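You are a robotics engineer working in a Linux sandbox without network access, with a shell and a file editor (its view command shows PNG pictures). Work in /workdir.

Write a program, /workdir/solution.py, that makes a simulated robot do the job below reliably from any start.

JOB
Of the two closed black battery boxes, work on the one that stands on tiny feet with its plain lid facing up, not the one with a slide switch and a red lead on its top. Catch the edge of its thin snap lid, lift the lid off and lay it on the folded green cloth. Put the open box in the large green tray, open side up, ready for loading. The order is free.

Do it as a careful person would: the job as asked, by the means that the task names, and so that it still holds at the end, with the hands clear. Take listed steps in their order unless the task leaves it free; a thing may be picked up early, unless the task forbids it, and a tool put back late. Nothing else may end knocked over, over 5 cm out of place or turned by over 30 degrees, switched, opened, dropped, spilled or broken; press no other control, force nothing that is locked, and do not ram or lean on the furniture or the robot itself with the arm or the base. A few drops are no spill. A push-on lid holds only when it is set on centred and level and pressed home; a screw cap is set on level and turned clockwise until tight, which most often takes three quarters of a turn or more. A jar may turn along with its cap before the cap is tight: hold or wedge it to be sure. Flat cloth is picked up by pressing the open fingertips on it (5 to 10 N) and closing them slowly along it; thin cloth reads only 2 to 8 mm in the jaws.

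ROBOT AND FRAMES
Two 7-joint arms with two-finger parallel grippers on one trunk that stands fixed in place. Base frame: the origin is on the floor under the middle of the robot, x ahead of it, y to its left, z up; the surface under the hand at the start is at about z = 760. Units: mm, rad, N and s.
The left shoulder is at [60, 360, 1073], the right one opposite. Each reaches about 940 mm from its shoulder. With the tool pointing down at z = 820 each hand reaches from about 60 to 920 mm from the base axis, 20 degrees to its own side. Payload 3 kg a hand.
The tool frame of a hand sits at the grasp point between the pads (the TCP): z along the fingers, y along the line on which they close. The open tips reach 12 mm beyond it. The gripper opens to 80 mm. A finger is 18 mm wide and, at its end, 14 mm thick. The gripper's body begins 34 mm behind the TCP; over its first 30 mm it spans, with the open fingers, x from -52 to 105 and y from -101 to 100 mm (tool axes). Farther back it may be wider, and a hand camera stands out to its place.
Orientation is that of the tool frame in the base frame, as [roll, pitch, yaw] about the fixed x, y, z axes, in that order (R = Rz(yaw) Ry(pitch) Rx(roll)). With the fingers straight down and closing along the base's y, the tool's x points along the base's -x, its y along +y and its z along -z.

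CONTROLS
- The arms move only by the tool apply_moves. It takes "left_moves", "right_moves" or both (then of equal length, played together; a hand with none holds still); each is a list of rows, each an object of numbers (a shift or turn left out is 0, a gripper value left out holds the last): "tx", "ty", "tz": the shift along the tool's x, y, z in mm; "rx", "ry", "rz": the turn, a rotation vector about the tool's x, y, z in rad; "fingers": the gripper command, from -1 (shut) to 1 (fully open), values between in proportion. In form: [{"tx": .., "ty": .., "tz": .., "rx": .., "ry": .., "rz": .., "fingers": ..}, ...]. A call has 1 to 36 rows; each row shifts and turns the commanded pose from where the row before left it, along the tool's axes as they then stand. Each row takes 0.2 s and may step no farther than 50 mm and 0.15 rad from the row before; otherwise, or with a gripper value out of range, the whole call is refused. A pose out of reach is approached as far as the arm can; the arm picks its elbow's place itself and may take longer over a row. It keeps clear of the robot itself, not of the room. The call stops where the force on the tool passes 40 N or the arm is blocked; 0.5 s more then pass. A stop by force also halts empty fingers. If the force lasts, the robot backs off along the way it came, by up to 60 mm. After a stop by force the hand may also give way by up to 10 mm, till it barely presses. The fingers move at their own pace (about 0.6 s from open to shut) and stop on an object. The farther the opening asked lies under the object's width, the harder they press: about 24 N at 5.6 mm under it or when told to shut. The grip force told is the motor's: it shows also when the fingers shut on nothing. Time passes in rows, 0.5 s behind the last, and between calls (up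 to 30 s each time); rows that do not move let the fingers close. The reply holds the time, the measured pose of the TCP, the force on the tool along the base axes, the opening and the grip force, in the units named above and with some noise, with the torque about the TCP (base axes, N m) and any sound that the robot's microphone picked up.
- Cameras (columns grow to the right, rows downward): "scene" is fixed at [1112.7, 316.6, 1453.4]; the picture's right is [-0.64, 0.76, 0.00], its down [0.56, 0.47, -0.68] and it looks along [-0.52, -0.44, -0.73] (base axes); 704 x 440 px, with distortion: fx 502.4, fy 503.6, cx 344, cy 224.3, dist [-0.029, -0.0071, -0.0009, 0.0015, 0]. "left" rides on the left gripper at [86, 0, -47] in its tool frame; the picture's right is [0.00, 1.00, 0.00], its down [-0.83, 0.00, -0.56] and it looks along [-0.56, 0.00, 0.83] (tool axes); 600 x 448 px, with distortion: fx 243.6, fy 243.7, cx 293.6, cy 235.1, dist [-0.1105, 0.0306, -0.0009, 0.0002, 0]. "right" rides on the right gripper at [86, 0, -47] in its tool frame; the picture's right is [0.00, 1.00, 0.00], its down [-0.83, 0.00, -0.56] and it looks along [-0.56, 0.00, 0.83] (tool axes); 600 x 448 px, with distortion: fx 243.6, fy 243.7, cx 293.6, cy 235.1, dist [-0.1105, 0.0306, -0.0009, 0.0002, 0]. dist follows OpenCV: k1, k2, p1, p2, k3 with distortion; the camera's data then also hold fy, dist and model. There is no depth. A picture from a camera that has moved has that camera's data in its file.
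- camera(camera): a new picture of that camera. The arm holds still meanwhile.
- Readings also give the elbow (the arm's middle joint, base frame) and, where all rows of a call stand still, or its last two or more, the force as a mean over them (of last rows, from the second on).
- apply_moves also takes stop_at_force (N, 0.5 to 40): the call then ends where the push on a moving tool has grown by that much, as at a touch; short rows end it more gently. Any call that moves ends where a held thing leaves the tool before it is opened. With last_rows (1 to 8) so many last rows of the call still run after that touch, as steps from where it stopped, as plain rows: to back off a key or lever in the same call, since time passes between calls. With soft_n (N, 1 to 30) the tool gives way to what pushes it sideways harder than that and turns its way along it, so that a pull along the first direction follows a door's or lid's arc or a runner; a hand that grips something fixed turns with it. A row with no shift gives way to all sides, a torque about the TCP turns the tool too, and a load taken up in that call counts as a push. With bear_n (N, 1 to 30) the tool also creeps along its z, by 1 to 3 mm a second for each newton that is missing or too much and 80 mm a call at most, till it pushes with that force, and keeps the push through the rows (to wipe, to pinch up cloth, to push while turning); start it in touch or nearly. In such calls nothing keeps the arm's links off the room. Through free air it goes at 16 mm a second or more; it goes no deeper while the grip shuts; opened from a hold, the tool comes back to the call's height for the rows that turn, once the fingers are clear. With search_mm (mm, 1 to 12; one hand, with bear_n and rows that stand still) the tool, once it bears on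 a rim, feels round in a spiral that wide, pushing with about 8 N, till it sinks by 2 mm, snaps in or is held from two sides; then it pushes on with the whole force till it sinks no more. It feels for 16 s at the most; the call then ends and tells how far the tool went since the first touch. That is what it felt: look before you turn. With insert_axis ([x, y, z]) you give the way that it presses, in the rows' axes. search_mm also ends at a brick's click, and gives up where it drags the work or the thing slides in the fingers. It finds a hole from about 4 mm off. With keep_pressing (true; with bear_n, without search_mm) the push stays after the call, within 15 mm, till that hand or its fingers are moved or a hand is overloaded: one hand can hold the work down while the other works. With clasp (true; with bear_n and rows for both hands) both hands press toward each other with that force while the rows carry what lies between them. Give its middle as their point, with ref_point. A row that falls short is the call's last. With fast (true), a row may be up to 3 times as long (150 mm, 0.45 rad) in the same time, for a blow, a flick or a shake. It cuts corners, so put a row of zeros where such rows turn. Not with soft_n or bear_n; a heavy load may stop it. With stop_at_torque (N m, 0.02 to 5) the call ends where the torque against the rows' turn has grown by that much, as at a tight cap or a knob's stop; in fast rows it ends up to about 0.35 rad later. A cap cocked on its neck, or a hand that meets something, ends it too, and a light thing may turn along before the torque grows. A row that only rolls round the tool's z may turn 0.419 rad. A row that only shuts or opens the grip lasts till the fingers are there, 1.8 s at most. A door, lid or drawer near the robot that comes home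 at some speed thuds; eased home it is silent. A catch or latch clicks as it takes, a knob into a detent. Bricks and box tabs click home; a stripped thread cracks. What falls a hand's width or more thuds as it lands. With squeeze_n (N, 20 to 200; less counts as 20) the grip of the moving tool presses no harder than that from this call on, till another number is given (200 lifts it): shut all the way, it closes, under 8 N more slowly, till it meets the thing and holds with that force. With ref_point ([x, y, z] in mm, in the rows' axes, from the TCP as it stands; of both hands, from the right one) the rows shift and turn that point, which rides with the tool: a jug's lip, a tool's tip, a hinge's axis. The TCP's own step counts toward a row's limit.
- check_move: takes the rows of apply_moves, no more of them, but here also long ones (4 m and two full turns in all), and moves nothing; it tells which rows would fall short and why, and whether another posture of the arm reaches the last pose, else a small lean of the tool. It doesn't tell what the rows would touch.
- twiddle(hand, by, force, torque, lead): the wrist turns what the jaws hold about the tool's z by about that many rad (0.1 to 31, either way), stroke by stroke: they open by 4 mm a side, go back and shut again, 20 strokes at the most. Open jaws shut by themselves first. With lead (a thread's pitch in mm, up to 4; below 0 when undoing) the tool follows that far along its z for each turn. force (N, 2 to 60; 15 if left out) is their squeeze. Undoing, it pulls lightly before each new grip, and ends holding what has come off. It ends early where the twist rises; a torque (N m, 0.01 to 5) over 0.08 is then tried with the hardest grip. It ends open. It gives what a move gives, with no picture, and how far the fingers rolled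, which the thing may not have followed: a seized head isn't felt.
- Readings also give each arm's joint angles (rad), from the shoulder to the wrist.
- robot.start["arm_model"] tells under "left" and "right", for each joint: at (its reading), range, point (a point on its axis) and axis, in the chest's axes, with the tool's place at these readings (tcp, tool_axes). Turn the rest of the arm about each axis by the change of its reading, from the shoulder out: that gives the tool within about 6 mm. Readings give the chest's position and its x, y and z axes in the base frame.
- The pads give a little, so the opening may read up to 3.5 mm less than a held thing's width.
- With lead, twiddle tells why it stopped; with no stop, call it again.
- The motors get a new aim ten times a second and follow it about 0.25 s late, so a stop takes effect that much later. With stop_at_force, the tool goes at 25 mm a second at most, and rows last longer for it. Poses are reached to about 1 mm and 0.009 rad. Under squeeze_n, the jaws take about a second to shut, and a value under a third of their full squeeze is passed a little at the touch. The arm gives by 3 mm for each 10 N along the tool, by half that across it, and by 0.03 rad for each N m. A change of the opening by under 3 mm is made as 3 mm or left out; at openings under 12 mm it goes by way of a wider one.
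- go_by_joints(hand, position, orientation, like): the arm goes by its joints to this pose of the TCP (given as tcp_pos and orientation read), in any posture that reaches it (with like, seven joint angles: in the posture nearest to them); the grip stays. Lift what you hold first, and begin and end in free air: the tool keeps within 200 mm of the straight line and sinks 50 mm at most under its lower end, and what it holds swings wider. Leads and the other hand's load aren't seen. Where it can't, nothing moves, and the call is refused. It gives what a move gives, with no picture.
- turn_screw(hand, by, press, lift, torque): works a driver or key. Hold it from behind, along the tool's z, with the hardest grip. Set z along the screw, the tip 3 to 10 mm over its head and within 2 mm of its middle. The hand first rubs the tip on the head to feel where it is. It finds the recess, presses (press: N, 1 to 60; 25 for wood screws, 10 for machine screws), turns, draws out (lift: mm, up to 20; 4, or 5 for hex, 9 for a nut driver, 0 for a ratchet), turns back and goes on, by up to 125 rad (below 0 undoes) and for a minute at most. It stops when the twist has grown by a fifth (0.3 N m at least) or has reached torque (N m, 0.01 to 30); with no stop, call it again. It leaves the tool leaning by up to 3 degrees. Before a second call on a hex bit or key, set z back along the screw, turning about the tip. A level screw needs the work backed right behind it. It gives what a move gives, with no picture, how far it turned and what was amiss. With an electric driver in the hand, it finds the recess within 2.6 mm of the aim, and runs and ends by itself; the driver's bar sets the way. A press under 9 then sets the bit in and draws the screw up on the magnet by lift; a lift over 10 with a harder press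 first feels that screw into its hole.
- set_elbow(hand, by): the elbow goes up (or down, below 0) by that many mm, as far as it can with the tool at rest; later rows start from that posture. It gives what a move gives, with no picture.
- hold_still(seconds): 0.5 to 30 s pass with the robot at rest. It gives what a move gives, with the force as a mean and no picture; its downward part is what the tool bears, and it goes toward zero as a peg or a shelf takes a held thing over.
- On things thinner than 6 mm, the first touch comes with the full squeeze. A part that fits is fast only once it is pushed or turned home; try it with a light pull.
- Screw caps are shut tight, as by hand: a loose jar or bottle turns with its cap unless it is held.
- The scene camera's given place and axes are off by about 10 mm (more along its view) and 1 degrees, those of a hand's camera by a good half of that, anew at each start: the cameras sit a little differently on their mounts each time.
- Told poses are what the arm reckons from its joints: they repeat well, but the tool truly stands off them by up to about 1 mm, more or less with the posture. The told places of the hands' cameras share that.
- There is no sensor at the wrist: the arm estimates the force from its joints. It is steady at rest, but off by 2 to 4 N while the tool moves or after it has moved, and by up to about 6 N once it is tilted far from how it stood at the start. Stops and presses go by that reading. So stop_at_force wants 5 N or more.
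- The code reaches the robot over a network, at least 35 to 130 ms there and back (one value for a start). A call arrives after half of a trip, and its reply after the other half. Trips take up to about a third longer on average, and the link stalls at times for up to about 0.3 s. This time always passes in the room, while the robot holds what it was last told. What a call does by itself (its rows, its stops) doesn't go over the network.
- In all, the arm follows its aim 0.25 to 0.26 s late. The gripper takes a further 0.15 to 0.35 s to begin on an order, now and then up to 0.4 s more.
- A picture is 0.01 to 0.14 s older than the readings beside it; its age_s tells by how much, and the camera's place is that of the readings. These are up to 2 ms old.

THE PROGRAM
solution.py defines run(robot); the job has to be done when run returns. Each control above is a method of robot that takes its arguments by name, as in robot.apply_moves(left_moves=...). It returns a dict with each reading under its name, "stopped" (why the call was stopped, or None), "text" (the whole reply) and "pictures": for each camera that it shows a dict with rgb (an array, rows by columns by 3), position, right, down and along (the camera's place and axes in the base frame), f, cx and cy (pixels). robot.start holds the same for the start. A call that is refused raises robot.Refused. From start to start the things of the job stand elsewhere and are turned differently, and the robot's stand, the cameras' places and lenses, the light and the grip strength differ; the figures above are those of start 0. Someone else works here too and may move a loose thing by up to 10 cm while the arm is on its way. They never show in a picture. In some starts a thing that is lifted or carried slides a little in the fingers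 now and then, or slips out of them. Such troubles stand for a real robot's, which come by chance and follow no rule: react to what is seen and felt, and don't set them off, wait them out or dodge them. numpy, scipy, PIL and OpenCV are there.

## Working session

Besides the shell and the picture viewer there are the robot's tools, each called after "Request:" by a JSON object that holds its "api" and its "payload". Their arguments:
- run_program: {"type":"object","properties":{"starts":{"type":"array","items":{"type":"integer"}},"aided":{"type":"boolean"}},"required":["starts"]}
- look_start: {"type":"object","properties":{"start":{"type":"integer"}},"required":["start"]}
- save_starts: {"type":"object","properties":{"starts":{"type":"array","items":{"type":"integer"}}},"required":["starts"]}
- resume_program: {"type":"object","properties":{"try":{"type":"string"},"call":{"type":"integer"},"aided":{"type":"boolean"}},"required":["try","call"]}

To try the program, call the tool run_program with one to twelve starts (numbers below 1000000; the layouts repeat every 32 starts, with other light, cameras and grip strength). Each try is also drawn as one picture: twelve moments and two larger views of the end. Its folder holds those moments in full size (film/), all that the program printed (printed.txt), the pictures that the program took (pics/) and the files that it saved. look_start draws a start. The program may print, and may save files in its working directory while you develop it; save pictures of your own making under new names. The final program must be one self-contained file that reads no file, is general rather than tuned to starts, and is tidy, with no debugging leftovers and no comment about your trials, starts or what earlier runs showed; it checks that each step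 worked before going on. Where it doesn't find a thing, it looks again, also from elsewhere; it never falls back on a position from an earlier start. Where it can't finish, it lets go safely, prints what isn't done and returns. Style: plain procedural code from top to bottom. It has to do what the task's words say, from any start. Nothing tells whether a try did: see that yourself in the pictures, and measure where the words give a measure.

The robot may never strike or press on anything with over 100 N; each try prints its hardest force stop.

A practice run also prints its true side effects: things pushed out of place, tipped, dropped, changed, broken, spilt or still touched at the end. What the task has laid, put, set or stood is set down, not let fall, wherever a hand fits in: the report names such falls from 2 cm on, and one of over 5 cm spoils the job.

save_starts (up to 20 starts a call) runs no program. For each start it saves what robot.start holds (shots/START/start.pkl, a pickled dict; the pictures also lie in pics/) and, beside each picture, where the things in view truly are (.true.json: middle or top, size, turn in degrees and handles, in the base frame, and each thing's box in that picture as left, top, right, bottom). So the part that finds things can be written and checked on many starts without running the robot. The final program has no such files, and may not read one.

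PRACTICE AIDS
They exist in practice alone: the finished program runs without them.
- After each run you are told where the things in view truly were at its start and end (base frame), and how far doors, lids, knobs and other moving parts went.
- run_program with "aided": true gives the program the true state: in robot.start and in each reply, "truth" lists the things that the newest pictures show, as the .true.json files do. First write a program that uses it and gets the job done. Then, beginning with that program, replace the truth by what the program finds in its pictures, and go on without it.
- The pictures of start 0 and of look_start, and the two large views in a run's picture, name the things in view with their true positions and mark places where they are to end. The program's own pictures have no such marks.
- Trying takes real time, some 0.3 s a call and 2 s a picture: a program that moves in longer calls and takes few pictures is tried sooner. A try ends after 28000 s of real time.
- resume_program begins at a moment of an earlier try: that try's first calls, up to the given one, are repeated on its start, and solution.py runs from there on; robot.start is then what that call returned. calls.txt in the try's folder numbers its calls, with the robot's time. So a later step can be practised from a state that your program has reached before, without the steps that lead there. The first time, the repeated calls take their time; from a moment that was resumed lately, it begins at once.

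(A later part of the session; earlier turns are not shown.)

```bash
cd /workdir && ls && cat motion.py
```

```text
aided.py
bak
brief.sh
build.sh
dbg.py
e1.py
e2.py
e3.py
e4.py
e5.py
geom.py
head.py
job.py
last.sh
lib.py
logs.sh
mk.sh
mkx.sh
mont.py
motion.py
mounts011.pkl
pics
recs.py
runs
shots
solution.py
start0
t_cal.py
t_cast.py
t_col.py
t_find.py
t_open.py
t_ov.py
t_st.py
t_vis.py
truth.py
vision.py
x1.py
import cv2
import numpy as np
from scipy.optimize import least_squares
from scipy.spatial.transform import Rotation

TABLE_Z = 760.5
CLEAR_Z = 835.0
TIP = 12.0
BOX = np.array([68.0, 32.0, 19.0])
CORNERS = [[-1, -1], [-1, 1], [1, 1], [1, -1]]
GREEN_SIZE = {"tray": (216, 136, TABLE_Z + 26), "cloth": (140, 140, TABLE_Z + 18)}
FINGER_ROW = 310
CAMERA = np.array([86.0, 0.0, -47.0])
CAMERA_TILT = np.radians(34)
MOUNT_SPREAD = np.array([4, 4, 8, 0.01, 0.01, 0.01])
FREE_FIT = np.array([10, 10, 10, 0.2, 0.2, 0.2])
LEVEL_FIT = np.array([10, 10, 0.3, 0.2, 0.005, 0.005])
TOOL_DOWN = np.diag([-1.0, 1.0, -1.0])
LEAN = np.radians(-25)
SHOULDER = {"left": np.array([60.0, 360.0, 1073.0]), "right": np.array([60.0, -360.0, 1073.0])}
YAW_MIDDLE = {"left": np.radians(-67), "right": np.radians(67)}
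VIEW_TURN = {"left": (np.radians(-184), LEAN), "right": (0.0, np.radians(-10))}
REST = {"left": [540.0, 330.0, 1000.0], "right": [500.0, -500.0, 1000.0]}
SURVEY = {"right": [(600, -160, 255, -40, -10), (580, -200, 280, 30, -30), (630, -220, 265, 110, -15), (560, -380, 285, 0, -15)],
          "left": [(680, 170, 240, 0, -22), (720, 210, 250, -90, -20), (840, 170, 205, -180, -25), (790, 100, 240, -180, -28)]}
LOOKOUTS = [(780, 130), (650, -50), (620, -330), (620, 280), (800, -150), (450, 0), (850, 330), (700, -520)]

now = {}
mount = {}
places = {}


def wrap(angle, period=2 * np.pi):
    return (angle + period / 2) % period - period / 2


def heading(yaw):
    return np.array([np.cos(yaw), np.sin(yaw), 0.0])


def axes(yaw, pitch=0.0, roll=0.0):
    """Tool axes. The camera looks toward yaw; a negative pitch raises it over the fingers."""
    lean = Rotation.from_euler("YX", [-pitch, roll]).as_matrix()
    return Rotation.from_euler("z", yaw).as_matrix() @ TOOL_DOWN @ lean


def bearing(hand, point):
    return np.arctan2(point[1] - SHOULDER[hand][1], point[0] - SHOULDER[hand][0])


def wrist_yaw(hand, point, yaw):
    """The same yaw, counted inside the range that the wrist can roll through."""
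    middle = bearing(hand, point) + YAW_MIDDLE[hand]
    return middle + wrap(yaw - middle)


def tool(hand):
    """Measured place and (yaw, pitch, roll) of a hand."""
    place = np.array(now[hand + "_tcp_pos"], float)
    roll, pitch, yaw = now[hand + "_orientation"]
    return place, np.array([wrist_yaw(hand, place, yaw + np.pi), pitch, wrap(roll + np.pi)])


def play(robot, hand, rows, **options):
    """Plays rows on one hand and tells whether they ran to their end."""
    now["sounds"] = ""
    for first in range(0, len(rows), 36):
        now.update(robot.apply_moves(**{hand + "_moves": rows[first:first + 36]}, **options))
        now["sounds"] += " ".join(line for line in now["text"].splitlines() if line.startswith("heard"))
        if now["stopped"]:
            return False
    return True


def move(robot, hand, place, turn=None, gap=None, step=40.0, **options):
    """Goes in a straight line to a place and a turn (yaw, pitch, roll)."""
    start, start_turn = tool(hand)
    place = np.asarray(place, float)
    turn = start_turn if turn is None else np.array([wrist_yaw(hand, place, turn[0]), *turn[1:], 0.0][:3])
    count = int(max(np.linalg.norm(place - start) / step, np.abs(turn - start_turn).sum() / 0.14)) + 1
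    rows, before = [], axes(*start_turn)
    for i in range(1, count + 1):
        after = axes(*(start_turn + (turn - start_turn) * i / count))
        values = [*(before.T @ (place - start) / count), *Rotation.from_matrix(before.T @ after).as_rotvec()]
        rows.append(dict(zip(("tx", "ty", "tz", "rx", "ry", "rz"), map(float, values))))
        before = after
    if gap is not None:
        rows[0]["fingers"] = gap / 40.0 - 1.0
    return play(robot, hand, rows + [{}, {}], **options)


def fingers(robot, hand, gap):
    play(robot, hand, [{"fingers": gap / 40.0 - 1.0}])
    return now[hand + "_finger_gap"]
```

```bash
cd /workdir && cat geom.py vision.py
```

```text
def camera_pose(pic, fix=None):
    """Place and axes of the camera that took pic, with its mount's error taken out."""
    fix = mount.get(pic["hand"], np.zeros(6)) if fix is None else fix
    frame = np.column_stack([pic["right"], pic["down"], pic["along"]])
    return pic["position"] + frame @ fix[:3], frame @ Rotation.from_rotvec(fix[3:6]).as_matrix()


def project(pic, points):
    """Pixels (column, row) of points in the base frame."""
    place, frame = camera_pose(pic)
    local = (np.asarray(points, float) - place) @ frame
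    depth = np.maximum(local[..., 2], 1.0)
    x, y = local[..., 0] / depth, local[..., 1] / depth
    k1, k2, p1, p2, k3 = pic["dist"]
    r2 = np.minimum(x * x + y * y, 4.0)
    gain = 1 + r2 * (k1 + r2 * (k2 + r2 * k3))
    column = (x * gain + 2 * p1 * x * y + p2 * (r2 + 2 * x * x)) * pic["f"] + pic["cx"]
    row = (y * gain + 2 * p2 * x * y + p1 * (r2 + 2 * y * y)) * pic["fy"] + pic["cy"]
    return np.stack([column, row], -1)


def on_plane(pic, points, z, fix=None):
    """Where the rays that were aimed at points meet the level z, given the mount's error fix."""
    place, frame = camera_pose(pic)
    true_place, true_frame = camera_pose(pic, fix)
    rays = (points - place) @ frame @ true_frame.T
    return true_place + rays * ((z - true_place[2]) / rays[..., 2:])


def grid(centre, z, half, pitch):
    """Points of a level square about centre: rows run along x, columns along y."""
    ticks = np.arange(-half, half + pitch / 2, pitch)
    x, y = np.meshgrid(centre[0] + ticks, centre[1] + ticks, indexing="ij")
    return np.dstack([x, y, np.full_like(x, z)])


def sample(pic, image, points):
    """Values of image at points, and which of them are in sight."""
    pixels = project(pic, points).astype(np.float32)
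    column, row = pixels[..., 0], pixels[..., 1]
    seen = (column > 1) & (column < image.shape[1] - 2) & (row > 1) & (row < FINGER_ROW)
    return cv2.remap(image, column, row, cv2.INTER_LINEAR), seen


def table_matches(first, second, centre, reach):
    """Pairs of points at which two pictures show the same patch of the table top."""
    points, size = grid(centre, TABLE_Z, 260, 1.0), 14
    (a, seen_a), (b, seen_b) = (sample(p, np.log(p["rgb"].mean(2, dtype=np.float32) + 8), points) for p in (first, second))
    a, b = (cv2.GaussianBlur(v, (0, 0), 0.8) - cv2.GaussianBlur(v, (0, 0), 5) for v in (a, b))
    wide, pairs = size + reach, []
    for i in range(wide, len(points) - wide, 16):
        for j in range(wide, len(points) - wide, 16):
            patch, area = np.s_[i - size:i + size + 1, j - size:j + size + 1], np.s_[i - wide:i + wide + 1, j - wide:j + wide + 1]
            if not (seen_a[patch].all() and seen_b[area].all()):
                continue
            fit = cv2.matchTemplate(b[area], a[patch], cv2.TM_CCOEFF_NORMED)
            u, v = np.unravel_index(fit.argmax(), fit.shape)
            if fit[u, v] < 0.65 or min(u, v) == 0 or max(u, v) == 2 * reach:
                continue
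            peak = fit[u - 1:u + 2, v - 1:v + 2]
            slope = np.array([peak[2, 1] - peak[0, 1], peak[1, 2] - peak[1, 0]]) / 2
            twist = (peak[0, 0] + peak[2, 2] - peak[0, 2] - peak[2, 0]) / 4
            bend = -np.array([[peak[:, 1] @ [1, -2, 1], twist], [twist, peak[1] @ [1, -2, 1]]])
            if np.linalg.eigvalsh(bend)[0] > 0.03:
                shift = np.array([u, v]) - reach + np.linalg.solve(bend, slope)
                pairs.append([points[i, j], points[i, j] + [*shift, 0]])
    return np.array(pairs).reshape(-1, 2, 3)


def calibrate(pics, centre):
    """Finds the mount error that makes several views of the table agree; gives the count of agreeing patches."""
    hand = pics[0]["hand"]
    mount[hand] = np.zeros(6)
    for reach in (22, 6):
        sets = [(a, b, table_matches(a, b, centre, reach)) for i, a in enumerate(pics) for b in pics[:i]]

        def gaps(fix):
            return np.concatenate([on_plane(a, m[:, 0], TABLE_Z, fix) - on_plane(b, m[:, 1], TABLE_Z, fix) for a, b, m in sets])[:, :2]

        fix = mount[hand]
        for scale in (12.0, 6.0, 3.0, 1.5, 0.7, 0.5, 0.5):
            weight = 1 / (1 + (gaps(fix) ** 2).sum(1, keepdims=True) / scale ** 2)
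            fix = least_squares(lambda f: np.append(gaps(f) * weight, f / MOUNT_SPREAD), fix, x_scale=MOUNT_SPREAD).x
        mount[hand] = fix
    return int((np.hypot(*gaps(fix).T) < 1.0).sum())


def ramp(value, low, high):
    return np.clip((value - low) / (high - low), 0, 1)


def channels(pic):
    return cv2.split(np.log(cv2.GaussianBlur(pic["rgb"].astype(np.float32), (0, 0), 0.7) + 4))


def paleness(pic):
    """Low on black plastic, high on all that is lighter or more coloured."""
    red, green, blue = channels(pic)
    return 2 * np.maximum(red, green) - blue


def greenness(pic, kind):
    """+1 where the picture has the green of the tray or the cloth, -1 where it has not, 0 on black."""
    red, green, blue = channels(pic)
    over_red, over_blue = green - red, green - blue
    pure = ramp(over_red - 0.7 * over_blue, 0.0, 0.06) * ramp(over_red, 0.25, 0.33)
    match = ramp(over_red, -0.03, 0.04) * ramp(over_red + over_blue, 0.2, 0.3) * (pure if kind == "cloth" else 1 - pure)
    black = ramp(over_red, -0.28, -0.2) * ramp(over_red + over_blue, 0.3, 0.2) * ramp(green, 4.3, 4.0)
    return (2 * match - 1) * (1 - black)


def turned(top, yaw):
    """A square top view, turned so that its rows run along yaw."""
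    middle = (len(top) - 1) / 2
    return cv2.warpAffine(top, cv2.getRotationMatrix2D((middle, middle), -np.degrees(yaw), 1), top.shape)


def turned_place(centre, yaw, cell, count, pitch):
    along, across = (np.array(cell) - (count - 1) / 2) * pitch
    return (along * heading(yaw) + across * heading(yaw + np.pi / 2))[:2] + centre[:2]


def window(top, length, width, pitch):
    return cv2.blur(top, (2 * round(width / pitch / 2) + 1, 2 * round(length / pitch / 2) + 1), borderType=cv2.BORDER_CONSTANT)


def find_green(pics, kind, near, half=330.0):
    """Best place for the tray or the cloth: middle, yaw and the share of its top that shows its green."""
    (length, width, z), pitch = GREEN_SIZE[kind], 3.0
    views = [sample(pic, greenness(pic, kind), grid(near, z, half, pitch)) for pic in pics]
    top = np.float32(sum(v * seen for v, seen in views) / np.maximum(sum(seen for _, seen in views), 1))
    best = {"share": -1.0}
    for yaw in np.radians(np.arange(0, 180, 2)):
        score = window(turned(top, yaw), length, width, pitch)
        if score.max() > best["share"]:
            cell = np.unravel_index(score.argmax(), score.shape)
            best = {"share": float(score.max()), "yaw": yaw, "at": turned_place(near, yaw, cell, len(top), pitch)}
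    return best


def dark_rectangles(pic, near, z, half):
    """Poses (x, y, z, yaw, 0, 0) of evenly dark rectangles of the box's size, the clearest first."""
    (length, width), pitch = BOX[:2], 1.5
    top, seen = sample(pic, paleness(pic), grid(near, z, half, pitch))
    found = []
    for yaw in np.radians(np.arange(0, 180, 5)):
        view, whole = turned(top, yaw), window(turned(np.float32(seen), yaw), length + 6, width + 6, pitch) > 0.99
        inside = window(view, length - 8, width - 8, pitch)
        spread = np.sqrt(np.maximum(window(view * view, length - 8, width - 8, pitch) - inside ** 2, 0))
        flank, end = window(view, length - 8, 4, pitch), window(view, 4, width - 8, pitch)
        sides = [np.roll(strip, round(way * (reach / 2 + 4) / pitch), axis) - inside
                 for strip, reach, axis in ((flank, width, 1), (end, length, 0)) for way in (-1, 1)]
        score = (0.5 * np.min(sides, 0) + 0.5 * np.mean(sides, 0) - spread) * whole
        for cell in np.argwhere((score > 0.15) & (score == cv2.dilate(score, np.ones((15, 15))))):
            found.append((score[tuple(cell)], np.array([*turned_place(near, yaw, cell, len(top), pitch), z, yaw, 0, 0])))
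    poses = []
    for _, pose in sorted(found, key=lambda item: -item[0]):
        if all(np.hypot(*(pose - other)[:2]) > 22 for other in poses):
            poses.append(pose)
    return poses[:6]


def face_axes(pose):
    return Rotation.from_euler("ZYX", pose[3:6]).as_matrix()


def face_points(pose, shares):
    """Points of a box's top face, given as shares (-1 to 1) of its half length and half width."""
    return pose[:3] + (np.asarray(shares) * BOX[:2] / 2) @ face_axes(pose)[:, :2].T


def face_edges(pic, pose, reach):
    """Points on the face's border, the outward directions there, and the edges that the picture has along them."""
    flanks, ends = np.linspace(-0.85, 0.85, 22), np.linspace(-0.75, 0.75, 10)
    shares = np.array([[s, way] for way in (-1, 1) for s in flanks] + [[way, s] for way in (-1, 1) for s in ends])
    pixels = project(pic, face_points(pose, shares))
    along = project(pic, face_points(pose, shares + 0.05 * (np.abs(shares) < 1))) - pixels
    out = along[:, ::-1] * [1, -1] / np.linalg.norm(along, axis=1, keepdims=True)
    out *= np.sign((out * (pixels - pixels.mean(0))).sum(1, keepdims=True))
    steps = np.arange(-reach - 1, reach + 1.1, 0.5)
    rays = np.float32(pixels[:, None] + steps[:, None] * out[:, None])
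    profile = cv2.remap(pic["pale"], rays[..., 0], rays[..., 1], cv2.INTER_LINEAR, borderMode=cv2.BORDER_REPLICATE)
    profile = np.minimum(profile, np.percentile(profile[:, 0], 70) + 0.75)
    rise = profile[:, 4:] - profile[:, :-4]
    pick = (rise * (1 - 0.3 * np.abs(steps[2:-2]) / reach)).argmax(1)
    seen = (pixels > 3).all(1) & (pixels < [pic["pale"].shape[1] - 3, FINGER_ROW]).all(1)
    clear = rise[np.arange(len(pick)), pick] > 0.2
    return shares[seen], out[seen], (pixels + steps[2:-2][pick, None] * out)[seen], clear[seen]


def fit_face(pics, guess, spread):
    """Fits the top face of the box or the lid to the pictures. Gives its pose and the share of its border that is seen."""
    start, spread = np.append(guess, 0.5), np.append(spread, 0.3)
    pose = start
    for reach in (12, 10, 8, 6, 4, 4):
        found = [face_edges(pic, pose, reach) for pic in pics]
        clear = np.concatenate([edges[3] for edges in found])
        if clear.sum() < 15:
            return guess, 0.0

        def offsets(p):
            return np.concatenate([((project(pic, face_points(p, shares)) - edge) * out).sum(1) - p[6]
                                   for pic, (shares, out, edge, _) in zip(pics, found)])

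        for scale in (reach / 2, reach / 4):
            weight = clear / (1 + (offsets(pose) / scale) ** 2)
            pose = least_squares(lambda p: np.append(offsets(p) * weight, 2 * (p - start) / spread), pose, x_scale=spread).x
    return pose[:6], float(np.mean(clear & (np.abs(offsets(pose)) < 1.5)))


def face_marks(pic, pose):
    """How much the face shows of red and of any pattern; both are near zero on a plain lid."""
    points = face_points(pose, np.dstack(np.meshgrid(np.linspace(-0.85, 0.85, 84), np.linspace(-0.75, 0.75, 35))))
    red, green, _ = (sample(pic, channel, points)[0] for channel in channels(pic))
    pattern = cv2.GaussianBlur(green, (0, 0), 1.2) - cv2.GaussianBlur(green, (0, 0), 7)
    return float(np.percentile(red - green, 98) - np.median(red - green)), float(pattern.std())
```

```bash
cd /workdir && cat job.py dbg.py x1.py build.sh mkx.sh brief.sh
```

```text
def apart(a, b):
    return np.hypot(a[0] - b[0], a[1] - b[1])


def overreach(hand, place, turn):
    """How far beyond the arm's length the wrist would have to go."""
    along, out = axes(*turn)[:, 2], heading(bearing(hand, place))
    out = out - (out @ along) * along
    return np.linalg.norm(place - 207 * along - 88 * out / np.linalg.norm(out) - SHOULDER[hand]) - 712


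def rise(robot, hand):
    here = tool(hand)[0]
    if here[2] < CLEAR_Z - 3:
        move(robot, hand, [*here[:2], CLEAR_Z], step=15)


def travel(robot, hand, place, turn, gap=None):
    """Takes an empty hand over the top of everything to a place, with the other hand out of its way."""
    other = "left" if hand == "right" else "right"
    if apart(tool(other)[0], place) < 330 and apart(tool(other)[0], REST[other]) > 20:
        rest(robot, other)
    rise(robot, hand)
    if not move(robot, hand, place, turn, gap):
        rise(robot, hand)
        move(robot, hand, place, turn, gap)


def rest(robot, hand):
    rise(robot, hand)
    move(robot, hand, REST[hand], VIEW_TURN[hand])


def look(robot, hand):
    now.update(robot.camera(camera=hand))
    pic = dict(now["pictures"][hand], hand=hand)
    pic["pale"] = paleness(pic)
    return pic


def view(robot, hand, target, height, turn=None, aside=0.0):
    """Takes a picture of target from that height over the table, or from as near as the arm gets."""
    turn = VIEW_TURN[hand] if turn is None else turn
    back = height * np.tan(CAMERA_TILT + turn[1] - np.radians(10))
    eye = [*target[:2], TABLE_Z + height] - back * heading(turn[0]) + aside * heading(turn[0] + np.pi / 2)
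    place = eye - axes(*turn) @ CAMERA
    while overreach(hand, place, turn) > -10:
        place = place - 10 * heading(bearing(hand, place))
    travel(robot, hand, place, turn)
    return look(robot, hand)


def hand_for(point):
    return "right" if apart(point, SHOULDER["right"]) < min(770, apart(point, SHOULDER["left"]) + 150) else "left"


def survey(robot, hand):
    """Looks over the table from several sides and calibrates the hand's camera on these pictures."""
    pics = []
    for shift in (0, 60):
        pics += [view(robot, hand, (x + shift, y + shift), height, np.radians(turn)) for x, y, height, *turn in SURVEY[hand]]
        if calibrate(pics, np.mean(SURVEY[hand], 0)[:2] + [40, 40]) > 100:
            return pics
    raise RuntimeError(f"the {hand} camera could not be calibrated")


def locate_green(robot, kind, pics, near):
    """Finds the tray or the cloth in pics, or else by looking from other places."""
    for spot in [near, *LOOKOUTS, None]:
        found = find_green(pics, kind, near)
        if 0.1 < found["share"] < 0.6:
            found = find_green([view(robot, hand_for(found["at"]), found["at"], 290)], kind, found["at"])
        if found["share"] > 0.45:
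            places[kind] = found
            return
        if spot is not None:
            pics, near = [view(robot, hand_for(spot), spot, 290)], spot
    raise RuntimeError(f"the green {kind} was not found")


def follow_green(pic, kind):
    """Brings the place of the tray or the cloth up to date; tells whether it is still where it was."""
    old, found = places[kind], find_green([pic], kind, places[kind]["at"], 260)
    if found["share"] > 0.05:
        places[kind] = found
    return found["share"] > 0.2 and apart(found["at"], old["at"]) < 15


def lies_on(kind, pose, margin):
    """Whether all corners of the box or the lid lie that far inside the tray's or the cloth's outline."""
    local = (face_points(pose, CORNERS) - [*places[kind]["at"], 0]) @ Rotation.from_euler("z", places[kind]["yaw"]).as_matrix()
    return bool((np.abs(local[:, :2]) < np.array(GREEN_SIZE[kind][:2]) / 2 - margin).all())


def inspect(robot, near):
    """Looks closely at a place from two sides. Lists the black things there as (kind, pose), nearest first."""
    pics = [view(robot, hand_for(near), near, 175, aside=aside) for aside in (-55, 55)]
    guesses = [guess for pic in pics for z in (20, 3) for guess in dark_rectangles(pic, near, TABLE_Z + z, 180)]
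    things = []
    for pose, share in sorted((fit_face(pics, guess, FREE_FIT) for guess in guesses), key=lambda fit: -fit[1]):
        if share < 0.6 or not -4 < pose[2] - TABLE_Z < 45 or any(apart(pose, other) < 20 for _, other in things):
            continue
        red, pattern = np.min([face_marks(pic, pose) for pic in pics], 0)
        low = face_points(pose, CORNERS)[:, 2].min() < TABLE_Z + 10
        if red > 0.22:
            kind = "other"
        elif pattern > 0.13:
            kind = "other" if low else "open"
        else:
            kind = "lid" if low or lies_on("cloth", pose, 0) else "closed"
        log("  thing", kind, np.round(pose[:3], 1), np.round(np.degrees(pose[3:]), 1), round(share, 2), round(red, 2), round(pattern, 2))
        things.append((kind, pose))
    return sorted(things, key=lambda thing: apart(thing[1], near))


def seek(robot, kinds, near):
    """Finds a black thing of one of these kinds, first at near and then by looking about. Gives (kind, pose)."""
    spots = [near]
    for lookout in [near, *LOOKOUTS, None]:
        for spot in spots:
            for kind, pose in inspect(robot, spot):
                if kind in kinds and all(apart(pose, other) > 15 for other in places["others"]):
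                    return kind, pose
        if lookout is not None:
            pic = view(robot, hand_for(lookout), lookout, 260)
            spots = [pose for pose in dark_rectangles(pic, lookout, TABLE_Z + 12, 280)[:3]
                     if all(apart(pose, other) > 15 for other in places["others"])]
    raise RuntimeError("the " + ("lid" if "lid" in kinds else "battery box") + " was not found")


def pick_out_box(pics):
    """Tells the box with the plain lid from the other black things, whose places are kept. Gives its rough place."""
    plain, places["others"] = [], []
    for pic in pics:
        for guess in dark_rectangles(pic, LOOKOUTS[0], TABLE_Z + 20, 280):
            pose, share = fit_face([pic], guess, LEVEL_FIT)
            red, pattern = face_marks(pic, pose)
            if share > 0.6 and red < 0.15 and pattern < 0.1:
                plain.append((red + pattern - share / 10, pose))
            else:
                places["others"].append(pose)
    near = min(plain, key=lambda item: item[0])[1] if plain else LOOKOUTS[0]
    places["others"] = [pose for pose in places["others"] if apart(pose, near) > 25]
    return near


def grip_yaw(hand, pose):
    """The yaw that puts the jaws across the thing: the left camera on its far side, the right one on its near side."""
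    middle = bearing(hand, pose) + np.radians(-147 if hand == "left" else -5)
    return middle + wrap(pose[3] - middle, np.pi)


def hover(robot, hand, pose, offset, turn, gap):
    """Brings the open hand over a thing and looks again. Gives the thing's pose, or None if it has gone."""
    travel(robot, hand, pose[:3] + offset, turn, gap)
    fresh, share = fit_face([look(robot, hand)], pose, LEVEL_FIT)
    log("  hover", np.round(fresh[:3], 1), np.round(np.degrees(fresh[3:]), 1), round(share, 2))
    return fresh if share > 0.55 and apart(fresh, pose) < 6 else None


def holding(hand):
    return BOX[1] - 4 < now[hand + "_finger_gap"] < BOX[1] + 5


def lower(robot, hand, z):
    """Lowers the hand gently until it touches, which is expected with the TCP at z."""
    (x, y, _), turn = tool(hand)
    move(robot, hand, [x, y, z + 10], turn, step=5, stop_at_force=8)
    for _ in range(2):
        if tool(hand)[0][2] > z + 3:
            move(robot, hand, [x, y, z - 6], turn, step=1.5, stop_at_force=5)
    return tool(hand)[0][2]


def let_go(robot, hand):
    fingers(robot, hand, 43)
    rise(robot, hand)


def carry(robot, hand, kind, offset, turn):
    """Carries the held thing low over the tray or the cloth, following it if it was moved. Tells whether it arrived."""
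    for _ in range(5):
        goal = [*places[kind]["at"], 0] + offset
        while overreach(hand, goal, turn) > 0:
            goal = goal - 5 * heading(bearing(hand, goal))
        if not (move(robot, hand, goal, turn, step=20) and holding(hand)):
            return False
        if follow_green(look(robot, hand), kind):
            return holding(hand) and apart(goal - offset, places[kind]["at"]) < 45
    return False


def move_box(robot, pose):
    """Grips the box by its long sides and stands it in the middle of the tray. Gives the place where it should be."""
    hand = "left" if hand_for(pose) == "left" else "right"
    yaw = grip_yaw(hand, pose)
    lean, shift, end_yaw = (LEAN, 10, np.radians(150)) if hand == "left" else (0.0, 0, np.radians(-30))
    slope = np.arcsin(face_axes(pose)[:, 2] @ heading(yaw))
    grip_pitch, carry_pitch = lean + max(slope, 0), lean + max(-slope, 0)
    offset = shift * heading(yaw) - BOX[2] / 2 * face_axes(pose)[:, 2] + [0, 0, BOX[2] / 2 + 1]
    pose = hover(robot, hand, pose, offset + [0, 0, 40 if hand == "left" else 65], (yaw, grip_pitch), 42 + 20 * abs(pose[5]))
    if pose is None:
        return
    turn, grip = (grip_yaw(hand, pose), grip_pitch), pose[:3] + offset
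    move(robot, hand, grip + [0, 0, 30], turn, step=15)
    if not move(robot, hand, grip, turn, step=6, stop_at_force=8) and tool(hand)[0][2] > grip[2] + 4:
        rise(robot, hand)
        return
    fingers(robot, hand, 0)
    above = np.array([*grip[:2], TABLE_Z + 61.5])
    side = heading(turn[0] + np.pi / 2) * np.sign(heading(turn[0] + np.pi / 2)[:2] @ (places["tray"]["at"] - grip[:2]))
    arrived = holding(hand) and move(robot, hand, above, (turn[0], carry_pitch), step=10)
    if arrived and apart(grip, places["tray"]["at"]) > 180:
        arrived = move(robot, hand, above + 110 * side, step=20)
    arrived = arrived and carry(robot, hand, "tray", shift * heading(end_yaw) + [0, 0, above[2]], (end_yaw, carry_pitch))
    places["box"] = tool(hand)[0]
    if arrived or holding(hand):
        lower(robot, hand, TABLE_Z + 21.5)
    let_go(robot, hand)


def settle(robot, hand, place, turn):
    """Brings the TCP's height to within about a tenth of a millimetre."""
    move(robot, hand, place, turn, step=3)
    for _ in range(10):
        here, lean = tool(hand)
        if abs(here[2] - place[2]) < 0.11:
            return
        move(robot, hand, here + 0.7 * (place - here), lean + 0.5 * wrap(np.array([*turn, 0]) - lean))


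def box_end(pic, middle, yaw):
    """How far from middle the box's outline ends on the camera's side, measured on the tray's floor."""
    reach, across = np.meshgrid(np.arange(5, 60, 0.5), np.arange(-10, 11, 2))
    points = [*middle[:2], TABLE_Z + 3] - reach[..., None] * heading(yaw) + across[..., None] * heading(yaw + np.pi / 2)
    profile = np.median(sample(pic, pic["pale"], points)[0], 0)
    return reach[0, 1 + np.argmax(profile > (profile[:20].mean() + np.median(profile[-30:])) / 2 + 0.1) - 1]


def lift_lid(robot, pose):
    """Feels for the lid's top, catches its edges with the fingertips and lifts it. Tells whether the hand has it."""
    hand = "right"
    pose = hover(robot, hand, pose, [0, 0, 68], (grip_yaw(hand, pose), 0), 42)
    if pose is None:
        return False
    turn, (x, y, top) = (grip_yaw(hand, pose), 0), pose[:3]
    move(robot, hand, [x, y, top + TIP + 9], turn, gap=15, step=15)
    for _ in range(2):
        if tool(hand)[0][2] > top + TIP + 3:
            move(robot, hand, [x, y, top + TIP - 6], turn, step=0.6, stop_at_force=5)
    for push in (12, 4):
        play(robot, hand, [{}] * 8, bear_n=push)
    touch = tool(hand)[0][2]
    move(robot, hand, [x, y, touch + 6], turn)
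    depth = 2.1
    for _ in range(5 if abs(touch - TIP - top) < 5 else 0):
        fingers(robot, hand, 42)
        settle(robot, hand, np.array([x, y, touch - depth]), turn)
        z = tool(hand)[0][2]
        gap = fingers(robot, hand, 0)
        log("  pinch", round(touch, 1), round(touch - z, 2), round(touch - tool(hand)[0][2], 2), gap, now["sounds"])
        if holding(hand):
            end = box_end(look(robot, hand), pose, turn[0])
            for lift in (7, 26):
                move(robot, hand, [x, y, touch - depth + lift], turn, step=3)
                moved = box_end(look(robot, hand), pose, turn[0]) - end
                log("  lift", lift, end, moved, now["right_finger_gap"])
                if abs(moved) > 2 or not holding(hand):
                    break
            else:
                return True
            move(robot, hand, [x, y, touch - depth + 0.5], turn, step=2, stop_at_force=8)
        depth += 0.2 if gap < 32.05 else -0.25
    let_go(robot, hand)
    return False


def pick_lid(robot, pose):
    """Takes up the loose lid by its edges, with the fingertips on the surface beside it."""
    hand = "right"
    pose = hover(robot, hand, pose, [0, 0, 75], (grip_yaw(hand, pose), 0), 42)
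    if pose is None:
        return False
    turn, (x, y, top) = (grip_yaw(hand, pose), 0), pose[:3]
    move(robot, hand, [x, y, TABLE_Z + 48], turn, step=15)
    if lower(robot, hand, top + TIP - 3) < top + TIP + 3:
        play(robot, hand, [{}] * 6, bear_n=2)
        fingers(robot, hand, 0)
        if holding(hand) and move(robot, hand, [x, y, TABLE_Z + 56], turn, step=5) and holding(hand):
            return True
    let_go(robot, hand)
    return False


def lay_lid(robot):
    """Lays the held lid in the middle of the cloth."""
    hand = "right"
    (_, _, z), turn = tool(hand)
    arrived = carry(robot, hand, "cloth", np.array([0, 0, z]), (turn[0], 0))
    places["lid"] = tool(hand)[0]
    if arrived or holding(hand):
        lower(robot, hand, TABLE_Z + 32)
    let_go(robot, hand)


def work(robot):
    pics = survey(robot, "right")
    locate_green(robot, "tray", pics, (620, -150))
    locate_green(robot, "cloth", pics, (620, -330))
    rest(robot, "right")
    places["box"] = pick_out_box(survey(robot, "left")[-2:])
    log("  mount", *[np.round(mount[h] * [1, 1, 1, 57, 57, 57], 1) for h in mount], places["tray"]["at"], places["cloth"]["at"], places["box"], len(places["others"]))
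    for _ in range(12):
        kind, box = seek(robot, ("closed", "open"), places["box"])
        places["box"] = box
        if apart(box, places["tray"]["at"]) < 200:
            locate_green(robot, "tray", [view(robot, "right", places["tray"]["at"], 260)], places["tray"]["at"])
        if not (lies_on("tray", box, 2) and box[2] < TABLE_Z + 27 and np.hypot(*box[4:]) < np.radians(12)):
            move_box(robot, box)
        elif kind == "closed":
            if lift_lid(robot, box):
                lay_lid(robot)
        else:
            _, lid = seek(robot, ("lid",), places.get("lid", box))
            places["lid"] = lid
            locate_green(robot, "cloth", [view(robot, "right", places["cloth"]["at"], 260)], places["cloth"]["at"])
            if lies_on("cloth", lid, 0):
                return
            if pick_lid(robot, lid):
                lay_lid(robot)
    raise RuntimeError("too many tries")


def run(robot):
    now.update(robot.start)
    try:
        work(robot)
        print("Done: the open box stands in the tray and its lid lies on the cloth.")
    except (RuntimeError, robot.Refused) as trouble:
        print("Not done:", trouble)
    for hand in ("left", "right"):
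        rest(robot, hand)


import pickle as _pk
_run = run
np.set_printoptions(precision=1, suppress=True, linewidth=300)
_recs = []
def log(*a):
    open('log.txt', 'a').write(' '.join(str(x) for x in a) + '\n')
class _Spy:
    def __init__(s, r):
        s.r = r; s.start = r.start; s.Refused = r.Refused; s.n = 0
    def __getattr__(s, name):
        def f(**kw):
            out = getattr(s.r, name)(**kw)
            if name != 'check_move': s.n += 1
            import sys
            fr = sys._getframe(1); who = []
            while fr and fr.f_code.co_name != 'run':
                if fr.f_code.co_name not in ('play', 'move'): who.append(fr.f_code.co_name)
                fr = fr.f_back
            who = '/'.join(who[::-1]).replace('work/', '').replace('/look', '').replace('/view', '')
            if name == 'camera':
                c = kw['camera']; p = out['pictures'][c]
                k = len(_recs)
                tr = [t for t in out.get('truth', []) if any(w in t['name'] for w in ('footed', 'cloth', 'kit tray', 'flat battery box'))]
                _recs.append(dict(call=s.n, cam=c, who=who, truth=tr, mount=dict(mount), pic={a: b for a, b in p.items() if a != 'rgb'}, jpg=cv2.imencode('.png', p['rgb'])[1],
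                                  read={a: b for a, b in out.items() if a not in ('pictures', 'truth', 'text')}))
                _pk.dump(_recs[-1], open(f'rec{k:03d}.pkl', 'wb'))
                log(s.n, 'PIC', k, c[0], who, *[(t['name'][15:], [int(v) for v in t['centre']], int(t['yaw']), t['tilt']) for t in tr if 'footed battery' in t['name']])
            elif name == 'apply_moves':
                h = 'left' if 'left_moves' in kw else 'right'
                log(s.n, h[0], who, out['clock'], out[h + '_tcp_pos'], out[h + '_orientation'], out[h + '_force'], 'g', out[h + '_finger_gap'], out[h + '_gripper_force'],
                    (out['stopped'] or '').split('):')[-1][:45], *[l for l in out['text'].split('\n') if l.startswith('heard')])
            return out
        return f
def run(robot):
    import builtins
    globals()['print'] = lambda *a: (builtins.print(*a), log('PRINT', *a))
    _run(_Spy(robot))

def truth(robot,name):
    r=robot.camera(camera='right')
    t=[t for t in r['truth'] if t['name']==name][0]
    return np.array(t['centre']),np.radians(t['yaw']+90)
def work(robot):
    h='right'
    p,t=tool(h); LID='footed battery box lid'
    move(robot,h,p+[0,0,26],step=3)
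    for spot,z,mode in (((595,-168),774.5,'plain'),((595,-168),774.5,'bear'),((480,-250),772,'plain'),((480,-250),772,'up'),((480,-250),772,'ends'),((645,-388),792,'plain'),((645,-388),792,'bear')):
        turn=(np.radians(114-180) if spot[0]==595 else tool(h)[1][0],0)
        move(robot,h,[*spot,816],turn,step=20); lower(robot,h,z); gap=now['right_finger_gap']; fingers(robot,h,43 if gap<40 else 79); move(robot,h,[*spot,840],step=20)
        c,yaw=truth(robot,LID); turn=(wrap(yaw+(np.pi/2 if mode=='ends' else 0),np.pi),0)
        move(robot,h,[*c[:2],810],turn,gap=80 if mode=='ends' else 41); zt=lower(robot,h,z)
        if mode=='bear': play(robot,h,[{}]*6,bear_n=2)
        if mode=='up': move(robot,h,tool(h)[0]+[0,0,0.6])
        z1=tool(h)[0][2]; f=now['right_force']
        g=fingers(robot,h,0); z2=tool(h)[0][2]
        move(robot,h,[*c[:2],816],step=5)
        log('RES',mode,c,round(zt,1),round(z1,1),round(z2,1),f,g,now['right_finger_gap'],truth(robot,LID)[0])
        if now['right_finger_gap']<20: return
cat motion.py geom.py vision.py job.py dbg.py > solution.py; python3 -c "import ast;ast.parse(open('solution.py').read())"
cat motion.py geom.py vision.py job.py $1 dbg.py > solution.py
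#!/bin/bash
# key lines of a run dir: ./brief.sh 014_start11 [first] [last]
grep -E 'thing (closed|open|lid)|  hover|pinch|lift |PRINT|heard|left the tool|force|block|PIC.*(hover|carry)|^  [a-z]' runs/$1/log.txt | grep -v 'thing other' | sed -E 's/^([0-9]+ [lr] [a-z_\/]+) [0-9.]+ (\[[^]]*\]) \[[^]]*\] \[[^]]*\]/\1 \2/; s/the force on the tool changed by as much as/TOUCH/; s/, /,/g; s/ +/ /g' | cut -c1-130 | sed -n "${2:-1},${3:-40}p"
```

```bash
cd /workdir && ls runs | tail -8; ls runs/018_start17 | head -20; cat runs/018_start17/log.txt | cut -c1-200 | head -50
```

```text
014_start16
014_start17
014_start20
014_start9
015_start11
016_start11
017_start17
018_start17
calls.txt
film
film.png
log.txt
pics
printed.txt
rec000.pkl
rec001.pkl
rec002.pkl
solution.py
1 r work 93.4 [655.2, -141.5, 817.2] [-3.141, 0.004, 2.611] [0.6, 3.9, 0.3] g 32.4 22.0 
2 r work 95.4 [595.4, -168.2, 816.7] [-3.137, -0.003, 1.986] [1.4, 0.9, 0.9] g 32.4 22.0 
3 r lower 97.8 [596.0, -169.1, 786.6] [-3.14, -0.005, 1.986] [0.6, 0.1, 3.4] g 32.2 22.2 
4 r lower 100.7 [595.9, -168.2, 774.5] [3.14, -0.007, 1.984] [-1.3, 0.2, 0.9] g 32.0 22.2  the force on the tool changed by as much as 
5 r fingers 101.7 [594.9, -167.4, 774.5] [-3.138, -0.001, 1.991] [2.0, 2.2, -0.9] g 43.0 0.0 
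6 r work 103.5 [595.1, -167.9, 840.3] [-3.138, -0.002, 1.993] [0.6, 1.6, 2.3] g 43.0 0.0 
7 PIC 0 r truth ('box', [711, -135, 771], -36, 0) ('box lid', [594, -164, 763], -157, 0)
8 r work 104.8 [593.8, -164.4, 810.0] [-3.14, -0.002, 1.969] [0.5, 0.9, 0.9] g 40.0 0.0 
9 r lower 107.0 [593.7, -164.3, 784.8] [-3.14, -0.002, 1.969] [-0.1, 1.7, -0.6] g 40.0 0.1 
10 r lower 109.6 [594.0, -164.1, 774.3] [-3.14, -0.002, 1.969] [0.0, -0.7, -1.6] g 40.0 0.0  the force on the tool changed by as much as 
11 r fingers 110.8 [594.0, -164.0, 774.3] [-3.14, -0.002, 1.969] [-0.2, -0.5, -2.0] g 32.0 21.5 
12 r work 113.7 [594.0, -164.4, 815.5] [-3.14, -0.002, 1.969] [0.0, 1.2, -1.9] g 32.0 21.6 
13 PIC 1 r truth ('box', [710, -136, 771], -36, 0) ('box lid', [594, -165, 804], -157, 0)
RES plain [ 594. -164.  763.] 774.3 774.3 774.3 [0.0, -0.7, -1.6] 32.0 32.0 [ 594. -165.  804.]
14 r work 115.0 [595.4, -167.3, 816.4] [-3.14, -0.002, 1.986] [-1.2, 0.6, -0.5] g 32.0 21.5 
15 r lower 117.4 [594.8, -167.8, 784.1] [-3.14, -0.002, 1.986] [-0.9, 2.5, -0.6] g 32.0 21.6 
16 r lower 119.8 [595.6, -167.5, 774.5] [-3.14, -0.002, 1.986] [0.1, 2.4, 0.9] g 32.0 22.0  the force on the tool changed by as much as 
17 r fingers 120.8 [595.6, -167.5, 774.6] [-3.14, -0.002, 1.986] [0.1, 2.3, 1.0] g 43.0 0.0 
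18 r work 122.6 [594.2, -167.7, 839.2] [-3.14, -0.002, 1.986] [1.7, 2.0, 0.2] g 43.0 0.1 
```

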